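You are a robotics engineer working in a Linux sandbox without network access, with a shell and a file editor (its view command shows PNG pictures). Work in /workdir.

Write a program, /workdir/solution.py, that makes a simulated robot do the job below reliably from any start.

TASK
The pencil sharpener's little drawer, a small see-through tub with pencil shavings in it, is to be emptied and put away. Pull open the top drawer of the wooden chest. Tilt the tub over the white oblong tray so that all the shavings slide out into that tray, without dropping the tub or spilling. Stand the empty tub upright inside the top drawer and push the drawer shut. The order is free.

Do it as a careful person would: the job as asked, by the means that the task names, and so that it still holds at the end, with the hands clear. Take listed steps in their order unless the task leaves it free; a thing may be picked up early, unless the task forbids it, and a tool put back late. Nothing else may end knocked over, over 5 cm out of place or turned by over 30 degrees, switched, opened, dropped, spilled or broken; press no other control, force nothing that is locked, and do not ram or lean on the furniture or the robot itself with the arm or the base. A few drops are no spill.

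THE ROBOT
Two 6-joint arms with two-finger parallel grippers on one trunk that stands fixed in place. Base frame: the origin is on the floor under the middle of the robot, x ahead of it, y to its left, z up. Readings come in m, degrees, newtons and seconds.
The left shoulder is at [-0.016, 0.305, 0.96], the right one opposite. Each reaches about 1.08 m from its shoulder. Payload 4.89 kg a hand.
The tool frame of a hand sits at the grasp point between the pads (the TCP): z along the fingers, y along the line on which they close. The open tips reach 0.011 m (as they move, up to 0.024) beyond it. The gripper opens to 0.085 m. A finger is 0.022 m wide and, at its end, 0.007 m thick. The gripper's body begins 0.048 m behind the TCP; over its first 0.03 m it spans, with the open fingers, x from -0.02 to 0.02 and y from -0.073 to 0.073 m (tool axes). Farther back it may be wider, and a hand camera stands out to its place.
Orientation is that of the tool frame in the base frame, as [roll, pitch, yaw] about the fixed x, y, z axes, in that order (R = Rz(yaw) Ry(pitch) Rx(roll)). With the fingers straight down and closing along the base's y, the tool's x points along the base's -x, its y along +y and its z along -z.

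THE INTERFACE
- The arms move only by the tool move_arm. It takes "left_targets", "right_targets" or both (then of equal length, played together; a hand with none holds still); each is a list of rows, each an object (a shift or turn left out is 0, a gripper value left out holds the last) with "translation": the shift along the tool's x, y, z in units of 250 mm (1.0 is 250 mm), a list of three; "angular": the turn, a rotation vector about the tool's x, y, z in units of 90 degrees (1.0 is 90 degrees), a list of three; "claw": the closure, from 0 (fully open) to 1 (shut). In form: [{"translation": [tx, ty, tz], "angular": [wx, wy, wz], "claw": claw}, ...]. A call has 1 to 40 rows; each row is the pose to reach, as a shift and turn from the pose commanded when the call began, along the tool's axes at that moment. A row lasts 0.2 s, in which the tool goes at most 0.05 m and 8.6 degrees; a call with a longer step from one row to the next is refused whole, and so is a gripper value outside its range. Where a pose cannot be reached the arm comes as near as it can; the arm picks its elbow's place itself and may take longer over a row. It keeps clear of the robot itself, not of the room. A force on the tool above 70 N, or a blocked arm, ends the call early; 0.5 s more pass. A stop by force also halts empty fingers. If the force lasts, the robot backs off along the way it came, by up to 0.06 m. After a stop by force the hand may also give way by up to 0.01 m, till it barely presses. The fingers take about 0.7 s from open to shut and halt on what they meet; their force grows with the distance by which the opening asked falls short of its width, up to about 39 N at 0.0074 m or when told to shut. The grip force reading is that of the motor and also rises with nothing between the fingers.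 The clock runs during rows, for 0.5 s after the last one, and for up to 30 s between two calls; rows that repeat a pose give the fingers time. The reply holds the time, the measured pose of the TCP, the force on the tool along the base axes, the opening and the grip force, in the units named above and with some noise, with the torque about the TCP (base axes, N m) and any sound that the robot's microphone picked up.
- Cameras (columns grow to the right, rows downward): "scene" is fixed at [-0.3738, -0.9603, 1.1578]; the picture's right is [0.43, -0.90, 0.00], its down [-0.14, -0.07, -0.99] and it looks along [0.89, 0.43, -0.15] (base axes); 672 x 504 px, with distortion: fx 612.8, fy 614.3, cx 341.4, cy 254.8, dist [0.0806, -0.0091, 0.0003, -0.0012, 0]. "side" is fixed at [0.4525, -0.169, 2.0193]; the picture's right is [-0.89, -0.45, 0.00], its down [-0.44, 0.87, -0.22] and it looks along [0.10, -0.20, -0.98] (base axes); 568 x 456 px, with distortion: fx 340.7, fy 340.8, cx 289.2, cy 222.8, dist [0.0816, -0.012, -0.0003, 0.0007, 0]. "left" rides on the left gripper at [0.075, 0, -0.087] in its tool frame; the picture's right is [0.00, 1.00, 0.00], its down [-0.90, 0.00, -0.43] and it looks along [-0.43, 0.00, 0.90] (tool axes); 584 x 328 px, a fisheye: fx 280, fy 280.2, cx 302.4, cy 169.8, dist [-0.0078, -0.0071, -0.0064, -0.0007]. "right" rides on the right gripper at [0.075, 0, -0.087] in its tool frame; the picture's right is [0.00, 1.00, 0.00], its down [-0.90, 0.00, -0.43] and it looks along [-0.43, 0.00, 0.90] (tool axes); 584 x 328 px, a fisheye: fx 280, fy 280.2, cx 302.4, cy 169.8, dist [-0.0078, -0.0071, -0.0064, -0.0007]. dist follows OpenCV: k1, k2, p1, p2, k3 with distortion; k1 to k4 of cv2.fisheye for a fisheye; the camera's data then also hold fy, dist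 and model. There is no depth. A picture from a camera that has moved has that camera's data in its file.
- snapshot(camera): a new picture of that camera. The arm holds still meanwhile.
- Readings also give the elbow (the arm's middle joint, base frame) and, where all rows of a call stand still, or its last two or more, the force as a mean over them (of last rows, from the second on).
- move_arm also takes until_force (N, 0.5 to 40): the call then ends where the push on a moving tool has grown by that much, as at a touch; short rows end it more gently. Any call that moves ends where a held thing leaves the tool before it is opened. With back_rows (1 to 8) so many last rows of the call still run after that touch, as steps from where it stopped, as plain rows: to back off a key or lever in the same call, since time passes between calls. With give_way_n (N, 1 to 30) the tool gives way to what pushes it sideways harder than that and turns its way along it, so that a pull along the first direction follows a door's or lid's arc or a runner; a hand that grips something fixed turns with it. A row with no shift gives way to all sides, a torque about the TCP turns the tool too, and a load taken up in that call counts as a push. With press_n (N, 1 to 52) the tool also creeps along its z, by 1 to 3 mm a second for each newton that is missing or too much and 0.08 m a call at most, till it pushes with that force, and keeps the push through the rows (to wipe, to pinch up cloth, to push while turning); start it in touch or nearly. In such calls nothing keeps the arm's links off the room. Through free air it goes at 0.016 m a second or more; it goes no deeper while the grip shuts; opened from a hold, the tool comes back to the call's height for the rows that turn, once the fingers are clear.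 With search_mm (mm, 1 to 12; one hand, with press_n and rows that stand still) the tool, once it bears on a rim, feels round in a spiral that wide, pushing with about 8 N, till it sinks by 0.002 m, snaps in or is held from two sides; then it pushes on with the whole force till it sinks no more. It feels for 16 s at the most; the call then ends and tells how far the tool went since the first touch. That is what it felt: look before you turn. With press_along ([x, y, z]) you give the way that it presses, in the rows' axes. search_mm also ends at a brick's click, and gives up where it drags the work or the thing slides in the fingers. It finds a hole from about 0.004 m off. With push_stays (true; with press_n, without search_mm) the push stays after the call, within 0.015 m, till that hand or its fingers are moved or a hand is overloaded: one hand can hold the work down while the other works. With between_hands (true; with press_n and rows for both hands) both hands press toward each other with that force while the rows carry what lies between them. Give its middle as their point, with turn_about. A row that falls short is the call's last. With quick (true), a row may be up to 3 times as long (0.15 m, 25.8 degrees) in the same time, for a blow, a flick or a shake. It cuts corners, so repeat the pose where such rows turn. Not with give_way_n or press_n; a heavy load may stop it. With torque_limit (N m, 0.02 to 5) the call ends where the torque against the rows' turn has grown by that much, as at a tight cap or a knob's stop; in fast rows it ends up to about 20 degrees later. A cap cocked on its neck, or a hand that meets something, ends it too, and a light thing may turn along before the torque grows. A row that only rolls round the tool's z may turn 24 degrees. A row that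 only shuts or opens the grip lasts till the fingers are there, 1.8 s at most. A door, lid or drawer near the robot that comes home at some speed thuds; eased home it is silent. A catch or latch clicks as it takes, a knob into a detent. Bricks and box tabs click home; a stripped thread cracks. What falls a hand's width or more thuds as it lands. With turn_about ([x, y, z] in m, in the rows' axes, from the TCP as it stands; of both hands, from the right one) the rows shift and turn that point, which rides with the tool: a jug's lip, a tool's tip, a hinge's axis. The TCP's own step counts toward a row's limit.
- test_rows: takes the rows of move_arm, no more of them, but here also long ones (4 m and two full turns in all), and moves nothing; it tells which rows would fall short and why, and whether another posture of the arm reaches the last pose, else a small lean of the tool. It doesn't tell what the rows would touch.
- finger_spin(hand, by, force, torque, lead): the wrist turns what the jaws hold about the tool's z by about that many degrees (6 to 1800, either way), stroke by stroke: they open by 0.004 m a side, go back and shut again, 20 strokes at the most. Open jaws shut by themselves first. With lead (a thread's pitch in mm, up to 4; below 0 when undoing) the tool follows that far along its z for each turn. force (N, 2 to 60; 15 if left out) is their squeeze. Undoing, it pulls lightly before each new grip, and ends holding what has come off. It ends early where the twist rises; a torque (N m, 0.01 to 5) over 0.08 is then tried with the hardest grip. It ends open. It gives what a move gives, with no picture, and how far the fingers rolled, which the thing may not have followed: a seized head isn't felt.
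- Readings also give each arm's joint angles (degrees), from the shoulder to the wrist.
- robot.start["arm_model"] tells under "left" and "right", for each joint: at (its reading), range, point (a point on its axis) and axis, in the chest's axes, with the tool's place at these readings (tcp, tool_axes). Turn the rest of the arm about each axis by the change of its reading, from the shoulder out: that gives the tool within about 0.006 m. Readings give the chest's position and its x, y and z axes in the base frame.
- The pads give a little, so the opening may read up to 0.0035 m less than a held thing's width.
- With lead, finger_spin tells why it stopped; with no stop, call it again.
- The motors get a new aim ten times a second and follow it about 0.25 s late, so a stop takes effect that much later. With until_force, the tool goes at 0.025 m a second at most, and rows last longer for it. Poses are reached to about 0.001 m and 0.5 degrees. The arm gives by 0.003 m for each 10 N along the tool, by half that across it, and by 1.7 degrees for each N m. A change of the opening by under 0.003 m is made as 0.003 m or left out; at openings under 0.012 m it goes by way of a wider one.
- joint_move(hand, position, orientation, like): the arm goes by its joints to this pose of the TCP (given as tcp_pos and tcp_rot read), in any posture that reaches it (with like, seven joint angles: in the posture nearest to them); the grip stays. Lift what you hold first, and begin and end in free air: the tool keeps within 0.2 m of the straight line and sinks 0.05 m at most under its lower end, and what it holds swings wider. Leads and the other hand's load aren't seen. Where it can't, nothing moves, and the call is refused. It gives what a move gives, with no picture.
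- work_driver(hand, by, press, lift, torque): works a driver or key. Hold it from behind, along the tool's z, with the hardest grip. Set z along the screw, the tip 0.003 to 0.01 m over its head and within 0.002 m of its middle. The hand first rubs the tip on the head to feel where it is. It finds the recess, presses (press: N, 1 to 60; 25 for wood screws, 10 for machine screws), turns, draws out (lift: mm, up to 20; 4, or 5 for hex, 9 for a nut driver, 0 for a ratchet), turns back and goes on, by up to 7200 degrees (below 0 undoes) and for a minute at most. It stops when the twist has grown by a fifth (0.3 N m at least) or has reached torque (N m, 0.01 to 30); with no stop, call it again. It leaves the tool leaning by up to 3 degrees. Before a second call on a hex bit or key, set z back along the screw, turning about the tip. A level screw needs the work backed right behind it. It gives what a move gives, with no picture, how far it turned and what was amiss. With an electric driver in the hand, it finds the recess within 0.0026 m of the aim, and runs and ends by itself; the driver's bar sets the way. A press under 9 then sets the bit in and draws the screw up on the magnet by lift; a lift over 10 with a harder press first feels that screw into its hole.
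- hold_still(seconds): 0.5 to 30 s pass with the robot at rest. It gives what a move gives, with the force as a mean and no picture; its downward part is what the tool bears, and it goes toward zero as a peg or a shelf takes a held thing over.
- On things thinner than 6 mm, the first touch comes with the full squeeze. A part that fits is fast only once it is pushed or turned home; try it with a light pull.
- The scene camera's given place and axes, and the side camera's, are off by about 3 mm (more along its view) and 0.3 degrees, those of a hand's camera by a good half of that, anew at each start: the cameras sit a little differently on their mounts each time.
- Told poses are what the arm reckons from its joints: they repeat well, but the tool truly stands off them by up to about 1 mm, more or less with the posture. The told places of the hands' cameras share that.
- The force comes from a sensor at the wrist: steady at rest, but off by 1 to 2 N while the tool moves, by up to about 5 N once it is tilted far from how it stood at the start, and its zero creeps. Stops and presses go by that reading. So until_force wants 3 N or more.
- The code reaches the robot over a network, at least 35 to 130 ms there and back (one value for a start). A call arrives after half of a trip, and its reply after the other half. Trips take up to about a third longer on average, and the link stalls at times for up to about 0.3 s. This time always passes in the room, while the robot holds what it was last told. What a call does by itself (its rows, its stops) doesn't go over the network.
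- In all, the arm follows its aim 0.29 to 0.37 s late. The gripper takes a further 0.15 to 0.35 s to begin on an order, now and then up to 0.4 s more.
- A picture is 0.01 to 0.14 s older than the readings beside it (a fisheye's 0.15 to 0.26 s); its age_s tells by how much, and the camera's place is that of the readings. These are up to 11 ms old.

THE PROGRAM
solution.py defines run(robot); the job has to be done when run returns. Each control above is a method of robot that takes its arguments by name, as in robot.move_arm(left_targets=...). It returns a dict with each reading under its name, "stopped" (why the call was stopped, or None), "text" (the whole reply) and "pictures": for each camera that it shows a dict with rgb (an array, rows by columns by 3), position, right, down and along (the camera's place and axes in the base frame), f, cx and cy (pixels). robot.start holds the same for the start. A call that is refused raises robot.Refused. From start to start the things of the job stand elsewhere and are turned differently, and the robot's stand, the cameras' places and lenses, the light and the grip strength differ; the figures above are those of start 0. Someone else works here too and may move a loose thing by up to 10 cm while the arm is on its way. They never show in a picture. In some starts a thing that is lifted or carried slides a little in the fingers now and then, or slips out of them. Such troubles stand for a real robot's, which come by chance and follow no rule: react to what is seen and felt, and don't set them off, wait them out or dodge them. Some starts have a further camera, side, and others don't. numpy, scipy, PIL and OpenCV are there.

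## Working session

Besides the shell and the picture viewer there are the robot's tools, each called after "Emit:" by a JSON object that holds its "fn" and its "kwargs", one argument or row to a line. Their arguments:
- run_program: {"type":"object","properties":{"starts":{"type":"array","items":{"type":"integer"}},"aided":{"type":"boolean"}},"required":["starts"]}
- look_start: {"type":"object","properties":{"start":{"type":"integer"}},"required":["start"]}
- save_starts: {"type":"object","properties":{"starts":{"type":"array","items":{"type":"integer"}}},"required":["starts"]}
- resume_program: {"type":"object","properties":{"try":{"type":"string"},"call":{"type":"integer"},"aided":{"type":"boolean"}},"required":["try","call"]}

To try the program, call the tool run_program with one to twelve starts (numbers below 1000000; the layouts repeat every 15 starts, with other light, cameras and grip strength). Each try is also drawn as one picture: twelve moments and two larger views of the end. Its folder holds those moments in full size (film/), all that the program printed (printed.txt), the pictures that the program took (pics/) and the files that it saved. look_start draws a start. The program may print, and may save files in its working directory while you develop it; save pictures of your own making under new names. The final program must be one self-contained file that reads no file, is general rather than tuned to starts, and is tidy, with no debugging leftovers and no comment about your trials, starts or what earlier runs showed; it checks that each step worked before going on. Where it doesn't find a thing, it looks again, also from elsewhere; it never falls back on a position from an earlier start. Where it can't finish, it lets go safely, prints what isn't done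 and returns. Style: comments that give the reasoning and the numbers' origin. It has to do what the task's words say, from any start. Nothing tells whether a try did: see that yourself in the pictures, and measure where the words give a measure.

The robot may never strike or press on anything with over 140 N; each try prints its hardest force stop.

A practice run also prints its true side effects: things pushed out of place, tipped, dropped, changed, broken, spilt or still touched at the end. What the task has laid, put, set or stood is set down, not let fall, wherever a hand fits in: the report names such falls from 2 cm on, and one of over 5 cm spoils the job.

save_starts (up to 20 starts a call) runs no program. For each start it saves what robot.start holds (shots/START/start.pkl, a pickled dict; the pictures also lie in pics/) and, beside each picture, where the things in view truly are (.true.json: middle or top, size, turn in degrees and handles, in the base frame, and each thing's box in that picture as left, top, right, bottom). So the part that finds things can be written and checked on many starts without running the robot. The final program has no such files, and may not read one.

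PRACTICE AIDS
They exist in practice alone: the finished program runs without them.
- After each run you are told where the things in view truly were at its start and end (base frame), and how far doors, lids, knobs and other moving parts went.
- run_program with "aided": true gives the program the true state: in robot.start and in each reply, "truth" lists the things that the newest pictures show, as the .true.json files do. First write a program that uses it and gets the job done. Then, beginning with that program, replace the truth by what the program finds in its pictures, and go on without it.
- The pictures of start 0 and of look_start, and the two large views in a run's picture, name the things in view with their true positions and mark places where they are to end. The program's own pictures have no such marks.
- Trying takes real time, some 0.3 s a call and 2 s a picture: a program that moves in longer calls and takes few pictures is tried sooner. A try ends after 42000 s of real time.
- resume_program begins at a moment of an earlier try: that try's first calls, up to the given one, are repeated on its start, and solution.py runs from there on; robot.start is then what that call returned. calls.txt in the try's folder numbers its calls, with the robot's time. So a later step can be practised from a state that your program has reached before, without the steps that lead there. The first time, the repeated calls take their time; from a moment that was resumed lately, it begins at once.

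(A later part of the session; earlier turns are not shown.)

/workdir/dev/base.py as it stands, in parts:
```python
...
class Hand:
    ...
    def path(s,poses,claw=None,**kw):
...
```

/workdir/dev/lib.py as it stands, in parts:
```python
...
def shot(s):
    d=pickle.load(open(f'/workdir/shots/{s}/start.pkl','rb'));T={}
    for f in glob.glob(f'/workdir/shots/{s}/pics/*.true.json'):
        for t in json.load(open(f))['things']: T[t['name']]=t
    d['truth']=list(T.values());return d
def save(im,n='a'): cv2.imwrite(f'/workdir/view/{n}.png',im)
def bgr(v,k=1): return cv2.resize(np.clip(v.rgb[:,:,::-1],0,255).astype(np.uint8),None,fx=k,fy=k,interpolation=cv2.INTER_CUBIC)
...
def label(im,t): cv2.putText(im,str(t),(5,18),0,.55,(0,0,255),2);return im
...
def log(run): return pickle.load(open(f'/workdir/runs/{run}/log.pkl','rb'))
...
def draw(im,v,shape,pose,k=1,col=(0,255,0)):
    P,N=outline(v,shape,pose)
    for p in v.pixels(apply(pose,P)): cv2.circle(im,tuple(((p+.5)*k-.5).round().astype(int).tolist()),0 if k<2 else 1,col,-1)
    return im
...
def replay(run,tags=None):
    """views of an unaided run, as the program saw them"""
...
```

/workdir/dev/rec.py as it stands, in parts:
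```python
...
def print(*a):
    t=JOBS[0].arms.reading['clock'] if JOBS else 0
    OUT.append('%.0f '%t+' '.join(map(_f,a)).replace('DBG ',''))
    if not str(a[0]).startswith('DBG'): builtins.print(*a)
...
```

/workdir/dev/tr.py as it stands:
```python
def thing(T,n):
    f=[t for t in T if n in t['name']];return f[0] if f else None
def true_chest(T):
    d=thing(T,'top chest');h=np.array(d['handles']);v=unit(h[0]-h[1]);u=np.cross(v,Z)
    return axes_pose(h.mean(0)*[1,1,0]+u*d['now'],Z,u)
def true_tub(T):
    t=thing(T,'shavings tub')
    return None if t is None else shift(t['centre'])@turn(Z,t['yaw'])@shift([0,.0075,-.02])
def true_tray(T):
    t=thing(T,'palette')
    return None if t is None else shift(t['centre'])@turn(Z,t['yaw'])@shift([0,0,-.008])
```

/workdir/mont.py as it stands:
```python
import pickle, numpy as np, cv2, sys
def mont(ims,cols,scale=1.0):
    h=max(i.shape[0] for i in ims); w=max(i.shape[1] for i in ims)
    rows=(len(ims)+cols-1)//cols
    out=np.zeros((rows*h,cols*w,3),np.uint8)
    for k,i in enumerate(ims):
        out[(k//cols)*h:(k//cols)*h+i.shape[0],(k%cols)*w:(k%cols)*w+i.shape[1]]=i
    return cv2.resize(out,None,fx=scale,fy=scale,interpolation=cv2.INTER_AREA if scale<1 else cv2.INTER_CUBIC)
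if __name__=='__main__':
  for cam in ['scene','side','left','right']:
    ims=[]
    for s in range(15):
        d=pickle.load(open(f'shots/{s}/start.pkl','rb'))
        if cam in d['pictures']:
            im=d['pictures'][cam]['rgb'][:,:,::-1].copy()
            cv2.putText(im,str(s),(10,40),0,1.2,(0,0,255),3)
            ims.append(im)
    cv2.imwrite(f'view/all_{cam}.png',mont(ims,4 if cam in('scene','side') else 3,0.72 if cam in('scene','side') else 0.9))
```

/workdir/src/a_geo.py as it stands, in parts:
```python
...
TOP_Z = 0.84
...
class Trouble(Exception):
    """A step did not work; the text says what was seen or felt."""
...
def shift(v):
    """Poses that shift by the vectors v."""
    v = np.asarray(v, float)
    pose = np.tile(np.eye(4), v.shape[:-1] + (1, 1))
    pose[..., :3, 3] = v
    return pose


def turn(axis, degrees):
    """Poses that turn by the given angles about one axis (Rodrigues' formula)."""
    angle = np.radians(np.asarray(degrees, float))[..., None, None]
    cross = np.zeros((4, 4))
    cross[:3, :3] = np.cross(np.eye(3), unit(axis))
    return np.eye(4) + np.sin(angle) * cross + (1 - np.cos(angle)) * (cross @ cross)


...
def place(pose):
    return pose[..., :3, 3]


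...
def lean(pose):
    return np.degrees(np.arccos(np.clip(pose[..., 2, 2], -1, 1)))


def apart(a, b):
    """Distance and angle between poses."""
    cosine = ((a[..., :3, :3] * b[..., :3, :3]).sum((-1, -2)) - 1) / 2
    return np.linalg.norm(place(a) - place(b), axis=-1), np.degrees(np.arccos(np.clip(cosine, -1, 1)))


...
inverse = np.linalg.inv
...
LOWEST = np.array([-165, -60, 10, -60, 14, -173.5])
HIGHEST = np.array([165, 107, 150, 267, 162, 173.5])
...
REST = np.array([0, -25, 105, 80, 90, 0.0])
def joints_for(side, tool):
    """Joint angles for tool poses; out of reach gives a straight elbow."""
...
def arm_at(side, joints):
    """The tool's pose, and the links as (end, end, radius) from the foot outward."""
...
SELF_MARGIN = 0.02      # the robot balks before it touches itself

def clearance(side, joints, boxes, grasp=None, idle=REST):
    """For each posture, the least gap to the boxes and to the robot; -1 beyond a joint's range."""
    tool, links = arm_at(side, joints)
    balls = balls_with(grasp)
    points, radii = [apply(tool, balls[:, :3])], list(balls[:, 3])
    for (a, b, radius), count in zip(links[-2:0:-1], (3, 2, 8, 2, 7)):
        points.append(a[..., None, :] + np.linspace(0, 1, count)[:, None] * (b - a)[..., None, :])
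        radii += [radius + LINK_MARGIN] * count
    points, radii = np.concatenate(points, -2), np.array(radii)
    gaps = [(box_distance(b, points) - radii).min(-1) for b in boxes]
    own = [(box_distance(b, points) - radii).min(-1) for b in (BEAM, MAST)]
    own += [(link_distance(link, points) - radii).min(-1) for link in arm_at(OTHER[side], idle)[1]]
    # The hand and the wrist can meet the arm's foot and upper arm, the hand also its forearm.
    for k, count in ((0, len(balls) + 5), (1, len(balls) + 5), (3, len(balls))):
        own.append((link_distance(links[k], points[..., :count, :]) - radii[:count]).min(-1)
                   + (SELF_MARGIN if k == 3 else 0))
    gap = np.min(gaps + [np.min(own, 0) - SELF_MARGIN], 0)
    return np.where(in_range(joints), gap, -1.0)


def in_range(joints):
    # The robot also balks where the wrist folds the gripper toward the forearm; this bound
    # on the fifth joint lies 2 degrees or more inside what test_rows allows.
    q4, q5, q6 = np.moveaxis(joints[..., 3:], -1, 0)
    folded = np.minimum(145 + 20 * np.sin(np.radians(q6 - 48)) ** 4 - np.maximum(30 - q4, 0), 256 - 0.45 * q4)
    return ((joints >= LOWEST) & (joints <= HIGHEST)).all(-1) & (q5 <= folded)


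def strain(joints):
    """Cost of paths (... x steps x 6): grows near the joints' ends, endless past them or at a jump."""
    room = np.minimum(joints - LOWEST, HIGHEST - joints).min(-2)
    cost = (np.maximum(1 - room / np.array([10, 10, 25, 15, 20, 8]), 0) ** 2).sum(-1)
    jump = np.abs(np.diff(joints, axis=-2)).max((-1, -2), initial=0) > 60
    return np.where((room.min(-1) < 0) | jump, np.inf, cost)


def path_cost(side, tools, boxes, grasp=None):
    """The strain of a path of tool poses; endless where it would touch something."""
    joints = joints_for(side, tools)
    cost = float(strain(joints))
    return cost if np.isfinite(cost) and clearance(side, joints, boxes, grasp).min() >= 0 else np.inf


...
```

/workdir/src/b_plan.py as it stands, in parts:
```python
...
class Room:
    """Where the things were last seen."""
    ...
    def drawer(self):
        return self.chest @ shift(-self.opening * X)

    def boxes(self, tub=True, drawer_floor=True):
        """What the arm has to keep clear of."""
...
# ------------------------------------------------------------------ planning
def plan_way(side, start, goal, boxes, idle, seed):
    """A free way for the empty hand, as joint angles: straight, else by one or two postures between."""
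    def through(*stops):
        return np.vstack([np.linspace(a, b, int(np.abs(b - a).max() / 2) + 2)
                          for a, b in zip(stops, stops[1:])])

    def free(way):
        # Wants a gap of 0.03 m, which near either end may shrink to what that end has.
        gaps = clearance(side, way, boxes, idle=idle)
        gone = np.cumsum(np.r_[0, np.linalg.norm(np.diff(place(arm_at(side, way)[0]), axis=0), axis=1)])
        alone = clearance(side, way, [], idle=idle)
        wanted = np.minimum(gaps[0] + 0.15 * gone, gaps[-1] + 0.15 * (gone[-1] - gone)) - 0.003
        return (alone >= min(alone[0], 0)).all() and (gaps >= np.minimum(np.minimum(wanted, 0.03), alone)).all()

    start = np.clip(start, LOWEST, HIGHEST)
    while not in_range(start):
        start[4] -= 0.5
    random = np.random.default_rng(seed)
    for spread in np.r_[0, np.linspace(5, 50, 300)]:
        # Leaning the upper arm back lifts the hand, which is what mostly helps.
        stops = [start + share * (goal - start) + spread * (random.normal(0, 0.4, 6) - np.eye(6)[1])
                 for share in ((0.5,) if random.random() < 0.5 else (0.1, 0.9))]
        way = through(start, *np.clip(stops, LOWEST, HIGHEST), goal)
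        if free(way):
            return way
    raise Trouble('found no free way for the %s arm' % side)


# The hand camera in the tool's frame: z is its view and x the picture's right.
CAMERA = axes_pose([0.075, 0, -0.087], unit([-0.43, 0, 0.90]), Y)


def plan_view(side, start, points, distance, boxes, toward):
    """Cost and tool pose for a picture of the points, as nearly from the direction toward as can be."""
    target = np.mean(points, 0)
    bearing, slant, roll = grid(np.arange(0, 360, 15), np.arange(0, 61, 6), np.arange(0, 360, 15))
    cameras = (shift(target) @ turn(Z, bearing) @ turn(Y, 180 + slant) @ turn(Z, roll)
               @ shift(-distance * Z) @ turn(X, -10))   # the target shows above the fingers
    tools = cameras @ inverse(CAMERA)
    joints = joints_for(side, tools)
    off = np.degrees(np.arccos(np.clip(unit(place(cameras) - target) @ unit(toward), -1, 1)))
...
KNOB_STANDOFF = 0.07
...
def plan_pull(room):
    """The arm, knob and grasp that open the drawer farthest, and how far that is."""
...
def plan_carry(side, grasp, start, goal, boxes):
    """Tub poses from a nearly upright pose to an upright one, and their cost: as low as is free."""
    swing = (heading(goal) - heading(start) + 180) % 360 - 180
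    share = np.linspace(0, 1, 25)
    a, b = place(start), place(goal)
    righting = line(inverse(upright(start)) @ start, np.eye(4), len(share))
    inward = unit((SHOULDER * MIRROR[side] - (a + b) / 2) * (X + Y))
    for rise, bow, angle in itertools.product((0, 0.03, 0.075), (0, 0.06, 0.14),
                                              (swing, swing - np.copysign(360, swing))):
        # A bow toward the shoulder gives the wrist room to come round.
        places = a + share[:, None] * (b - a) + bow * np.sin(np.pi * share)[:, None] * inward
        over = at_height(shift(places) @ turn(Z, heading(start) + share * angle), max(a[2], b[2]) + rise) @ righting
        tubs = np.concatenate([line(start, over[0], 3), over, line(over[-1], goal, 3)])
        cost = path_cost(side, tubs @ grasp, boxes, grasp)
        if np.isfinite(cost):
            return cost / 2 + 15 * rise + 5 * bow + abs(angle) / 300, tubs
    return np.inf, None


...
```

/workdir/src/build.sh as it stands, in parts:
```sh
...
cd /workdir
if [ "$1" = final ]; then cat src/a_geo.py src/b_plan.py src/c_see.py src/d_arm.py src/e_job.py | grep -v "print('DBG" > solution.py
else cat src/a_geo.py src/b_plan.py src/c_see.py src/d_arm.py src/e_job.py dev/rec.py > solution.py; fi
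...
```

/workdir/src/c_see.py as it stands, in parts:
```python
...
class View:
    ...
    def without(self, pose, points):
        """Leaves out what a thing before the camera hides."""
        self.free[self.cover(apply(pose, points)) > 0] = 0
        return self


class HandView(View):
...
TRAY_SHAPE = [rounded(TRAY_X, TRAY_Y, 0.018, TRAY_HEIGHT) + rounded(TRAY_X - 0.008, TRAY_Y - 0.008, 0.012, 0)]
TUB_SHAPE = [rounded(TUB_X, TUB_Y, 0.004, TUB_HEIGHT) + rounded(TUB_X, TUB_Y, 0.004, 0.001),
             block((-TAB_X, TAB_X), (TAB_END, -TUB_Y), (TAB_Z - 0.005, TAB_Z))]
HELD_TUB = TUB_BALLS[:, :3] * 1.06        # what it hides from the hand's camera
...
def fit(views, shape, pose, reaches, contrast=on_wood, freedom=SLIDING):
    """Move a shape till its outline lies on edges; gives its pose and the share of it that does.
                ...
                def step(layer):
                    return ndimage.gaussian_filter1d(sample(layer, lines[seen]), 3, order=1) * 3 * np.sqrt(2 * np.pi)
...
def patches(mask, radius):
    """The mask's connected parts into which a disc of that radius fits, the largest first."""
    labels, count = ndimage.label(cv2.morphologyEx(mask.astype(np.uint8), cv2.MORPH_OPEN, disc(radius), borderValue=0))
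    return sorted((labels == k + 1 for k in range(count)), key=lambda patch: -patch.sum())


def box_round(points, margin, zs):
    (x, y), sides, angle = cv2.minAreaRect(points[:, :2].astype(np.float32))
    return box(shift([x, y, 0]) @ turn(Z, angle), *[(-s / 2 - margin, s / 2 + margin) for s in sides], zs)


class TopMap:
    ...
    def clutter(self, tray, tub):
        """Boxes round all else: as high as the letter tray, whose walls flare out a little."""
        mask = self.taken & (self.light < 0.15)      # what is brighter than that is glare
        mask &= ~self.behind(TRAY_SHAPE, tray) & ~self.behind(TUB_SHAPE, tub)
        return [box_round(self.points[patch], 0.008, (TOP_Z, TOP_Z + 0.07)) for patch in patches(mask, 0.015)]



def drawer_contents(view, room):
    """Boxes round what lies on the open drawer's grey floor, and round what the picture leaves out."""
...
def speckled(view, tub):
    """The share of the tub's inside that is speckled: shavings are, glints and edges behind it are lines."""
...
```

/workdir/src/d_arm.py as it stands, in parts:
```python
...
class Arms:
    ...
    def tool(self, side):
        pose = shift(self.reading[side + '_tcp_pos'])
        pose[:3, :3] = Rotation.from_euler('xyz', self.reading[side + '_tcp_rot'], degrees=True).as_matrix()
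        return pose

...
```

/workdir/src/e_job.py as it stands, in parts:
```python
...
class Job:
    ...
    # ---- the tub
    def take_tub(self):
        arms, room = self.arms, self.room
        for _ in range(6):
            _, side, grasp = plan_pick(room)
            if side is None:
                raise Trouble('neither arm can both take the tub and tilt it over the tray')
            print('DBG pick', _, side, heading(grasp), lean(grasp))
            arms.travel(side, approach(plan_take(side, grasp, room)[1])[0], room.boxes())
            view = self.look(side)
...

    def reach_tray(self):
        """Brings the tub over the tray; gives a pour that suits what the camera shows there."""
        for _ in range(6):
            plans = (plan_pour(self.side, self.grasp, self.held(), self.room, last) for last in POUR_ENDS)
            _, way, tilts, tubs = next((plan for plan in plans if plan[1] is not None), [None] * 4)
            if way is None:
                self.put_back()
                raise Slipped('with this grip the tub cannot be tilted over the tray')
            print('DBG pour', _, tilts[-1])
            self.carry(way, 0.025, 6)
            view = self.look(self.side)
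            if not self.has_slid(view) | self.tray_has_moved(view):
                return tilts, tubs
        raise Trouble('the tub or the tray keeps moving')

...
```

View /workdir/view/a.png

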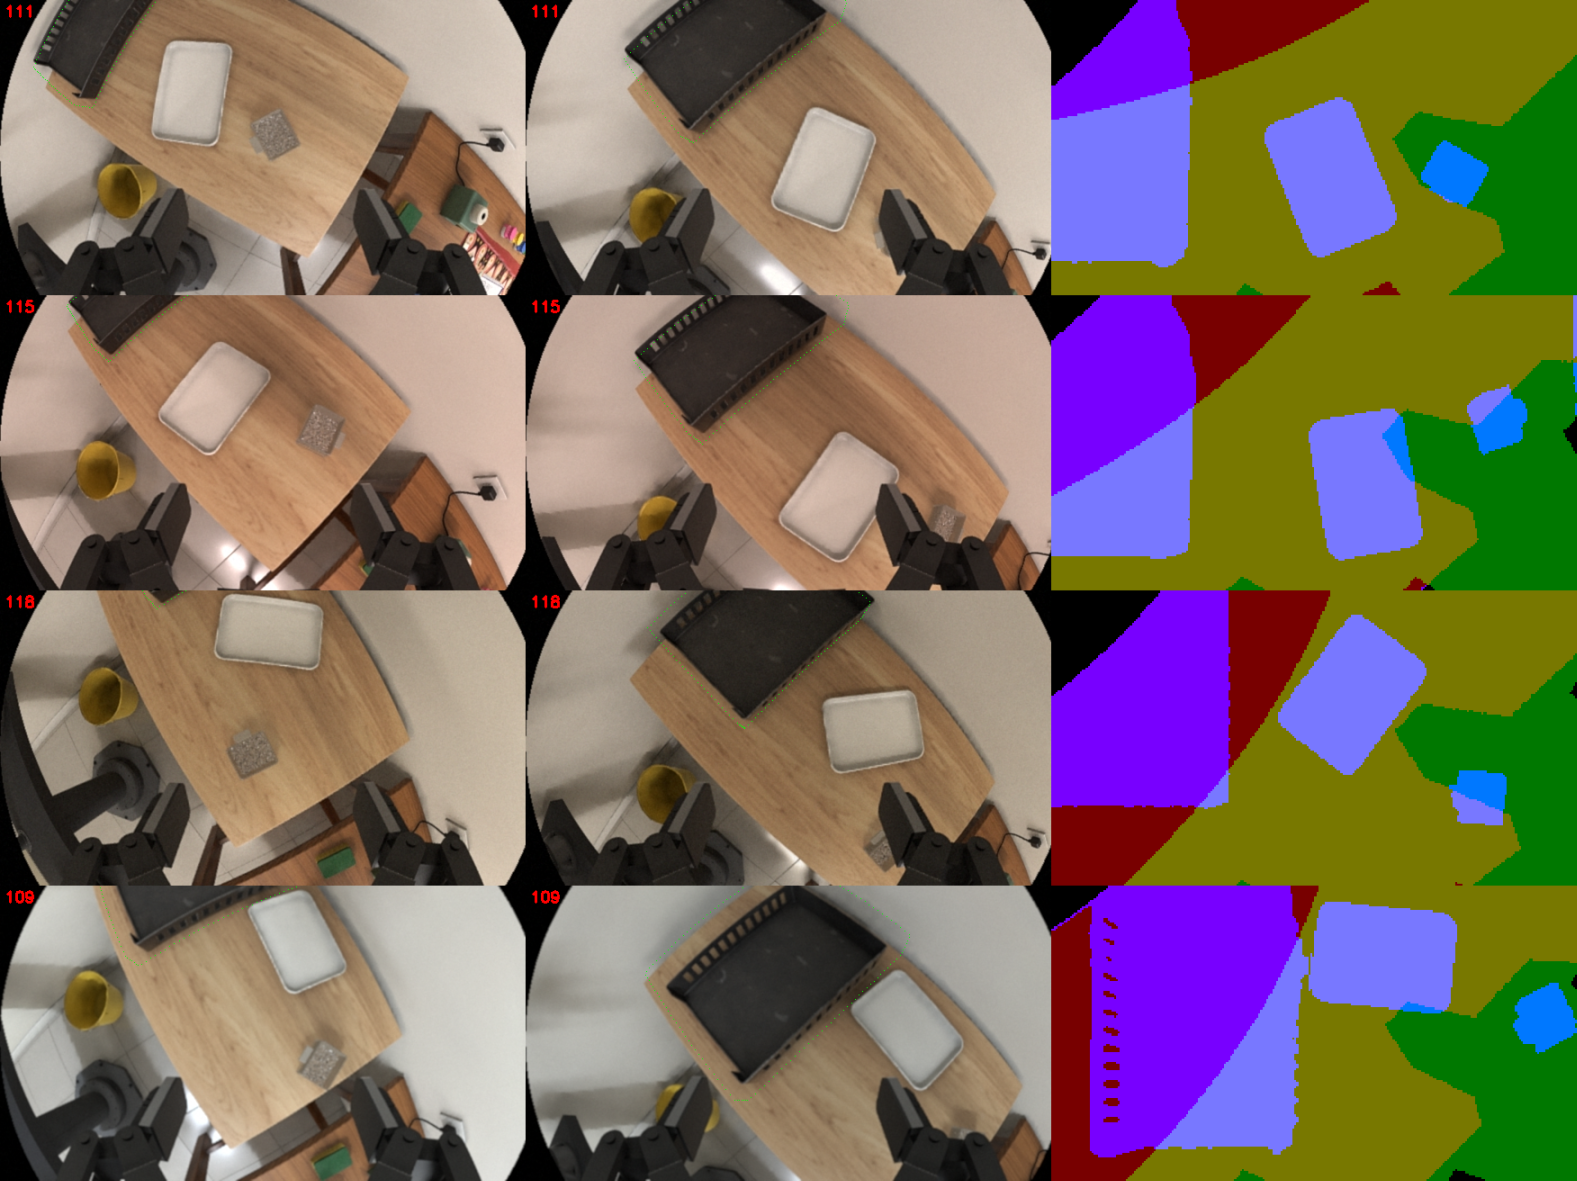

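```bash
cd /workdir && cp -r src /tmp/src_024 && python3 - <<'E'
import re
p='src/b_plan.py';s=open(p).read()
a=s.index('def plan_way');b=s.index('# The hand camera in')
s=s[:a]+'''def plan_way(side, start, goal, boxes, idle, seed):
    """A free way for the empty hand, as joint angles: trees of straight legs grow from both ends till they meet."""
    start = np.clip(start, LOWEST, HIGHEST)
    while not in_range(start):
        start[4] -= 0.5
    ends = np.array([start, goal])
    end_places = place(arm_at(side, ends)[0])
    end_gaps = np.array(gaps_of(side, ends, boxes, idle=idle))

    def leg(a, b):
        return np.linspace(a, b, int(np.abs(b - a).max() / 2) + 2)

    def free(a, b):
        # Wants 0.03 m to the room, which near either end may shrink to what that end has.
        way = leg(a, b)
        off = np.linalg.norm(place(arm_at(side, way)[0]) - end_places[:, None], axis=-1)
        wanted = np.minimum((end_gaps[..., None] + 0.15 * off).min(1) - 0.003, [[0.03], [0]])
        return (np.array(gaps_of(side, way, boxes, idle=idle)) >= wanted).all() and in_range(way).all()

    def nearest(tree, joints):
        return min(tree, key=lambda branch: np.linalg.norm((branch[-1] - joints) * (3, 3, 2, 1, 1, 0.5)))

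    random = np.random.default_rng(seed)
    trees = [[start]], [[goal]]
    for k in range(3000):
        mine, other = trees[k % 2], trees[1 - k % 2]
        branch = mine[random.integers(len(mine))]
        # Leaning the upper arm back lifts the hand, which is what mostly helps.
        stop = (branch[-1] + random.uniform(0, 0.4) * (other[0][0] - branch[-1])
                + random.uniform(0, min(k, 40)) * (random.normal(0, 0.5, 6) - 0.7 * np.eye(6)[1]))
        if free(branch[-1], stop):
            mine.append(branch + [stop])
            rest = nearest(other, stop)
            if free(stop, rest[-1]):
                stops = (mine[-1] + rest[::-1])[::-1 if k % 2 else 1]
                way = []
                while len(stops) > 1:       # leaves out the stops that are not needed
                    skip = next((n for n in range(len(stops) - 1, 1, -1) if free(stops[0], stops[n])), 1)
                    way.append(leg(stops[0], stops[skip]))
                    stops = stops[skip:]
                return np.vstack(way)
    raise Trouble('found no free way for the %s arm' % side)


'''+s[b:]
s=s.replace('''        cost = path_cost(side, tubs @ grasp, boxes, grasp)
        if np.isfinite(cost):
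            return cost / 2''','''        far, turned = apart(tubs, start)        # where it already is may be a hair within a margin
        cost = path_cost(side, np.concatenate([tubs[(far > 0.01) | (turned > 3)], [goal]]) @ grasp, boxes, grasp)
        if np.isfinite(cost):
            return cost / 2''')
open(p,'w').write(s)

p='src/a_geo.py';s=open(p).read()
s=s.replace('''def clearance(side, joints, boxes, grasp=None, idle=REST):
    """For each posture, the least gap to the boxes and to the robot; -1 beyond a joint's range."""
''','''def gaps_of(side, joints, boxes, grasp=None, idle=REST):
    """For each posture, the least gap to the boxes and that to the robot itself."""
''')
s=s.replace('''    gap = np.min(gaps + [np.min(own, 0) - SELF_MARGIN], 0)
    return np.where(in_range(joints), gap, -1.0)
''','''    return np.min(gaps + [np.ones_like(own[0])], 0), np.min(own, 0) - SELF_MARGIN
''')
s=s.replace('''def strain(joints):''','''def clearance(side, joints, boxes, grasp=None):
    """The lesser of those two gaps; -1 beyond a joint's range."""
    return np.where(in_range(joints), np.minimum(*gaps_of(side, joints, boxes, grasp)), -1.0)


def strain(joints):''')
open(p,'w').write(s)
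p='src/c_see.py';s=open(p).read()
s=s.replace('''as high as the letter tray, whose walls flare out a little."""''','''made for the letter tray, whose walls rise 0.065 m and flare out 0.016 m."""''')
s=s.replace("box_round(self.points[patch], 0.008, (TOP_Z, TOP_Z + 0.07))","box_round(self.points[patch], 0.024, (TOP_Z, TOP_Z + 0.073))")
s=s.replace("for patch in patches(mask, 0.015)]\n\n\n\n","for patch in patches(mask, 0.015)]\n\n\n")
open(p,'w').write(s)
E
cat > dev/t_way.py <<'E'
import sys;sys.path.insert(0,'/workdir/dev')
from lib import *
import os
# every way between consecutive empty-hand poses of the logs, and to rest and the knob
for f in sorted(glob.glob('/workdir/runs/'+sys.argv[1])):
    run=os.path.basename(f);out=[]
    for t,c,p,r in log(run):
        if t not in('stow','release_knob','open_drawer') or r['grasp'] is not None: continue
        room=Room(r['room']['chest']);vars(room).update(r['room'])
        j=np.delete(np.array(r[c+'_joint angles'],float),2)
        goals=[np.r_[REST[:5],j[5]]]
        if t=='stow':
            side,y,grasp,_=plan_pull(room)
            if side==c: goals.append(joints_for(side,room.drawer()@grasp@shift(-KNOB_STANDOFF*Z)))
        for g in goals:
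            ts=[];ls=[]
            for seed in range(3):
                t0=time.time();w=plan_way(c,j,g,room.boxes(),REST,seed);ts.append(time.time()-t0);ls.append(np.abs(np.diff(w,axis=0)).max(1).sum()/np.abs(g-j).max())
            out.append('%s %.1fs x%.1f'%(t[:5],max(ts),max(ls)))
    print(run,out,flush=True)
E
python3 dev/t_way.py '024*'
```

```text
024_start109 ['relea 0.0s x1.0', 'open_ 0.0s x1.0', 'stow 0.0s x1.0', 'relea 0.0s x1.0']
024_start110 ['relea 0.0s x1.0', 'open_ 0.0s x1.0', 'stow 0.0s x1.0', 'stow 0.1s x1.1', 'relea 0.0s x1.0']
024_start111 ['relea 0.0s x1.0', 'open_ 0.0s x1.0', 'stow 2.1s x1.1']
024_start112 ['relea 0.0s x1.0', 'open_ 0.0s x1.0', 'stow 0.0s x1.0', 'relea 0.1s x1.2']
024_start113 ['relea 0.0s x1.0', 'open_ 0.0s x1.0', 'stow 0.0s x1.0', 'relea 0.0s x1.0']
024_start114 ['relea 0.0s x1.0', 'open_ 0.0s x1.0', 'stow 0.0s x1.0', 'stow 0.1s x1.1', 'relea 0.0s x1.0']
024_start115 ['relea 0.0s x1.0', 'open_ 0.0s x1.0', 'stow 0.0s x1.0', 'relea 0.0s x1.0']
024_start116 ['relea 0.0s x1.0', 'open_ 0.0s x1.0', 'stow 0.0s x1.0', 'relea 0.0s x1.0']
024_start117 ['relea 0.1s x1.2', 'open_ 0.0s x1.0', 'stow 0.3s x1.2', 'stow 1.3s x1.2']
024_start118 ['relea 0.0s x1.0', 'open_ 0.0s x1.0']
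024_start119 ['relea 0.0s x1.0', 'open_ 0.0s x1.0', 'stow 0.0s x1.0', 'stow 0.2s x1.1', 'relea 0.0s x1.0']
024_start121 ['relea 0.0s x1.0', 'open_ 0.0s x1.0', 'stow 0.2s x1.0']
```

```bash
cd /workdir && cat > /tmp/t5.py <<'E'
import sys;sys.path.insert(0,'/workdir/dev')
from lib import *
import os
def c2(view,step): return np.maximum(np.maximum(step(view.tint)/22,step(view.warmth)/0.17),0)
def c3(view,step): return np.maximum(step(view.warmth)/0.17,0)
rg=np.random.default_rng(0)
for f in sorted(glob.glob('/workdir/runs/02[14]_start*')):
    run=os.path.basename(f);s=int(run.split('start')[1]);T=shot(s%15)['truth'];tt=true_tray(T)
    out=[];n=0
    for t,c,v,r in replay(run,('reach_tray','pour','stow')):
        if r['grasp'] is None: continue
        held=v.tool@inverse(r['grasp'])
        if t=='stow': out.append('speck %.3f'%speckled(v,held));continue
        if lean(held)>100: continue
        v.without(held,HELD_TUB);o=t[:4]
        for c in (on_wood,c2,c3):
            tr,sh=fit([v],TRAY_SHAPE,r['room'].tray,(0.02,0.008,0.004),c)
            fs=0
            for k in range(12):
                p=tt@turn(Z,rg.uniform(0,360));p=shift(p[:3,0]*rg.uniform(.03,.1))@tt@turn(Z,rg.uniform(-20,20))
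                p,q=fit([v],TRAY_SHAPE,p,(0.02,0.008,0.004),c)
                if apart(p,tt)[0]>.015: fs=max(fs,q)
            o+=' %.2f/%.2f e%.0f'%(sh,fs,apart(tr,tt)[0]*1000)
        out.append(o)
    print(s,' | '.join(out),flush=True)
E
python3 /tmp/t5.py
```

```text
105 reac 0.86/0.27 e3 0.91/0.24 e3 0.91/0.28 e3 | pour 0.00/0.47 e2 0.00/0.52 e2 0.00/0.48 e2 | speck 0.000
106 reac 0.80/0.18 e3 0.81/0.33 e3 0.79/0.30 e3 | pour 0.75/0.44 e3 0.86/0.64 e3 0.86/0.51 e3 | speck 0.000
107 reac 0.73/0.36 e5 0.73/0.34 e5 0.67/0.32 e6 | reac 0.78/0.28 e5 0.78/0.30 e5 0.74/0.29 e5 | pour 0.65/0.67 e7 0.72/0.53 e8 0.72/0.54 e8 | speck 0.000 | speck 0.000 | speck 0.000
108 reac 0.52/0.40 e2 0.61/0.39 e2 0.61/0.44 e2 | pour 0.00/0.28 e4 0.00/0.35 e4 0.00/0.40 e4 | speck 0.000
109 reac 0.86/0.42 e2 0.91/0.43 e1 0.91/0.45 e1 | pour 0.75/0.72 e2 0.89/0.86 e1 0.89/0.87 e1 | speck 0.000
110 reac 0.83/0.49 e2 0.83/0.42 e2 0.70/0.35 e2 | pour 0.97/0.73 e2 0.97/0.22 e2 0.93/0.31 e2 | speck 0.000
111 reac 0.90/0.40 e1 0.91/0.42 e1 0.90/0.38 e1 | pour 0.85/0.51 e2 0.95/0.43 e2 0.95/0.61 e2 | speck 0.000
112 reac 0.86/0.28 e3 0.91/0.31 e4 0.91/0.33 e4 | pour 0.70/0.16 e1 0.86/0.47 e2 0.86/0.52 e2 | speck 0.000
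113 reac 0.85/0.16 e5 0.92/0.29 e4 0.92/0.28 e4 | pour 0.68/0.63 e4 0.92/0.85 e4 0.92/0.43 e4 | speck 0.002
114 reac 0.76/0.36 e1 0.90/0.42 e1 0.90/0.36 e1 | pour 0.63/0.41 e1 0.82/0.43 e1 0.82/0.51 e1 | speck 0.000
115 reac 0.77/0.41 e2 0.80/0.30 e2 0.79/0.39 e2 | pour 0.65/0.28 e2 0.80/0.38 e2 0.80/0.42 e2 | speck 0.001
116 reac 0.00/0.23 e1 0.00/0.43 e1 0.00/0.41 e1 | pour 0.00/0.34 e1 0.00/0.40 e1 0.00/0.20 e1 | speck 0.000
117 reac 0.66/0.34 e5 0.67/0.41 e6 0.66/0.39 e6 | pour 0.00/0.39 e1 0.00/0.37 e1 0.00/0.26 e1 | speck 0.000
118 reac 0.80/0.30 e4 0.82/0.13 e5 0.79/0.33 e5 | pour 0.00/0.20 e2 0.00/0.17 e2 0.00/0.24 e2
119 reac 0.71/0.12 e4 0.78/0.45 e5 0.78/0.43 e5 | pour 0.63/0.48 e3 0.78/0.54 e4 0.78/0.51 e4 | speck 0.000
121 reac 0.78/0.30 e2 0.79/0.43 e3 0.78/0.32 e3 | pour 0.77/0.38 e2 0.89/0.84 e2 0.89/0.73 e2 | speck 0.000
```

```bash
cd /workdir && grep -h "tray" runs/024_start116/out.txt runs/021_start108/out.txt; cat > /tmp/t6.py <<'E'
import sys;sys.path.insert(0,'/workdir/dev')
from lib import *
ims=[]
for run in ('024_start116','021_start108','024_start117','024_start109'):
    for t,c,v,r in list(replay(run,('reach_tray','pour','take_tub')))[-4:-1]:
        im=bgr(v);draw(im,v,TRAY_SHAPE,r['room'].tray,1,(255,0,0));ims.append(label(im,run+' '+t))
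save(mont(ims,3,.8))
E
python3 /tmp/t6.py
```

```text
68 tray 0.0000 (0.0000 0.0000)
68 tray search 0.847 (0.0018 0.187)
74 tray 0.519 (0.0020 0.125)
74 tray search 0.521 (0.0020 179.866)
```

View /workdir/view/a.png

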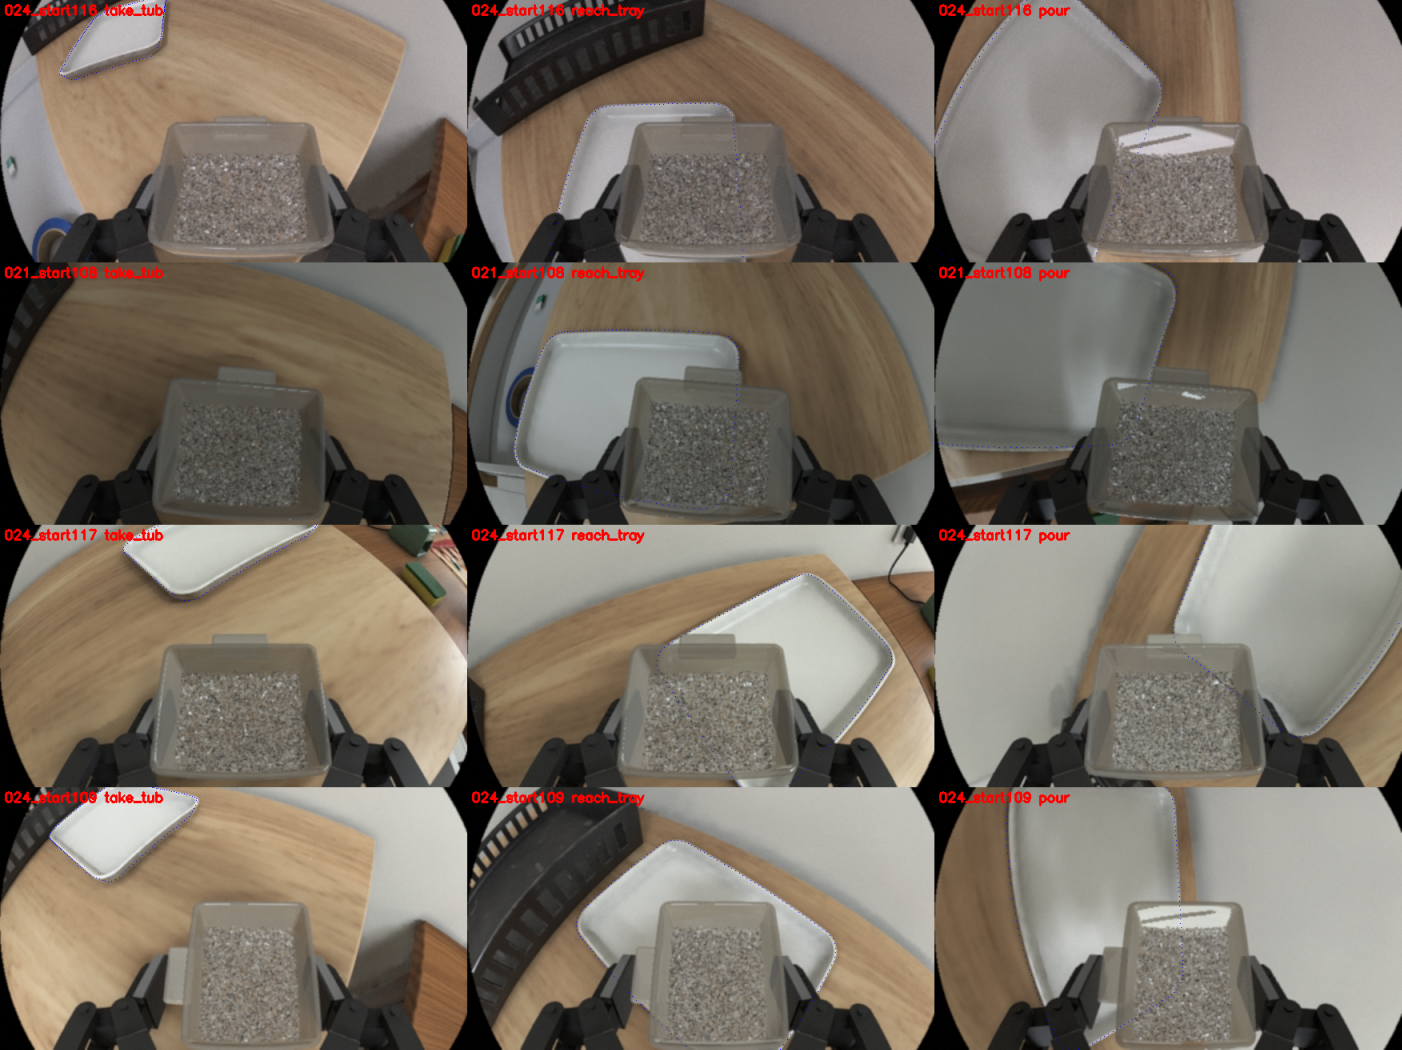

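```bash
cd /workdir && cat > /tmp/t7.py <<'E'
import sys;sys.path.insert(0,'/workdir/dev')
from lib import *
import os
def dark(view,step): return np.maximum(step(view.light)/.15-step(view.warmth)/.15,0)
ims=[]
for f in sorted(glob.glob('/workdir/runs/02[14]_start*')):
    run=os.path.basename(f)
    for t,c,v,r in replay(run,('stow',)):
        if r['grasp'] is not None: continue
        tub=r['room'].tub;o=run
        for c in (on_grey,on_anything,dark):
            p,sh=fit([v],TUB_SHAPE,tub,(0.015,0.006,0.003),c)
            fs=[fit([v],TUB_SHAPE,tub@shift(.031*Z)@turn(ax,a)@shift(-.02*Z),(0.008,0.003),c,((X,Y,Z),()))[1] for ax,a in((X,90),(X,-90),(Y,90),(Y,-90))]
            f2=[fit([v],TUB_SHAPE,tub@shift(d),(0.015,0.006,0.003),c)[1] for d in (.06*X,-.06*X,.06*Y,-.06*Y)]
            o+=' | %.2f %.2f %.2f'%(sh,max(fs),max(f2))
        print(o);ims.append(label(draw(bgr(v),v,TUB_SHAPE,p),run))
save(mont(ims[:12],3,.8))
E
python3 /tmp/t7.py
```

```text
021_start105 | 0.48 0.19 0.24 | 0.79 0.55 0.57 | 0.60 0.32 0.28
021_start106 | 0.54 0.41 0.12 | 0.85 0.58 0.41 | 0.78 0.60 0.26
021_start108 | 0.49 0.34 0.09 | 0.76 0.60 0.33 | 0.64 0.52 0.17
024_start109 | 0.57 0.35 0.11 | 0.82 0.51 0.38 | 0.75 0.51 0.18
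024_start110 | 0.42 0.29 0.21 | 0.69 0.51 0.44 | 0.52 0.46 0.31
024_start111 | 0.59 0.34 0.12 | 0.81 0.61 0.44 | 0.72 0.55 0.25
024_start112 | 0.42 0.29 0.11 | 0.66 0.48 0.32 | 0.53 0.42 0.16
024_start113 | 0.52 0.40 0.13 | 0.82 0.67 0.45 | 0.73 0.63 0.18
024_start114 | 0.49 0.32 0.16 | 0.73 0.53 0.47 | 0.57 0.43 0.30
024_start115 | 0.60 0.41 0.15 | 0.84 0.62 0.41 | 0.76 0.65 0.22
024_start116 | 0.57 0.48 0.10 | 0.82 0.74 0.64 | 0.71 0.70 0.19
024_start117 | 0.49 0.35 0.10 | 0.78 0.56 0.38 | 0.62 0.44 0.26
024_start119 | 0.56 0.42 0.16 | 0.77 0.54 0.46 | 0.68 0.52 0.28
024_start121 | 0.56 0.41 0.12 | 0.84 0.61 0.41 | 0.77 0.57 0.29
```

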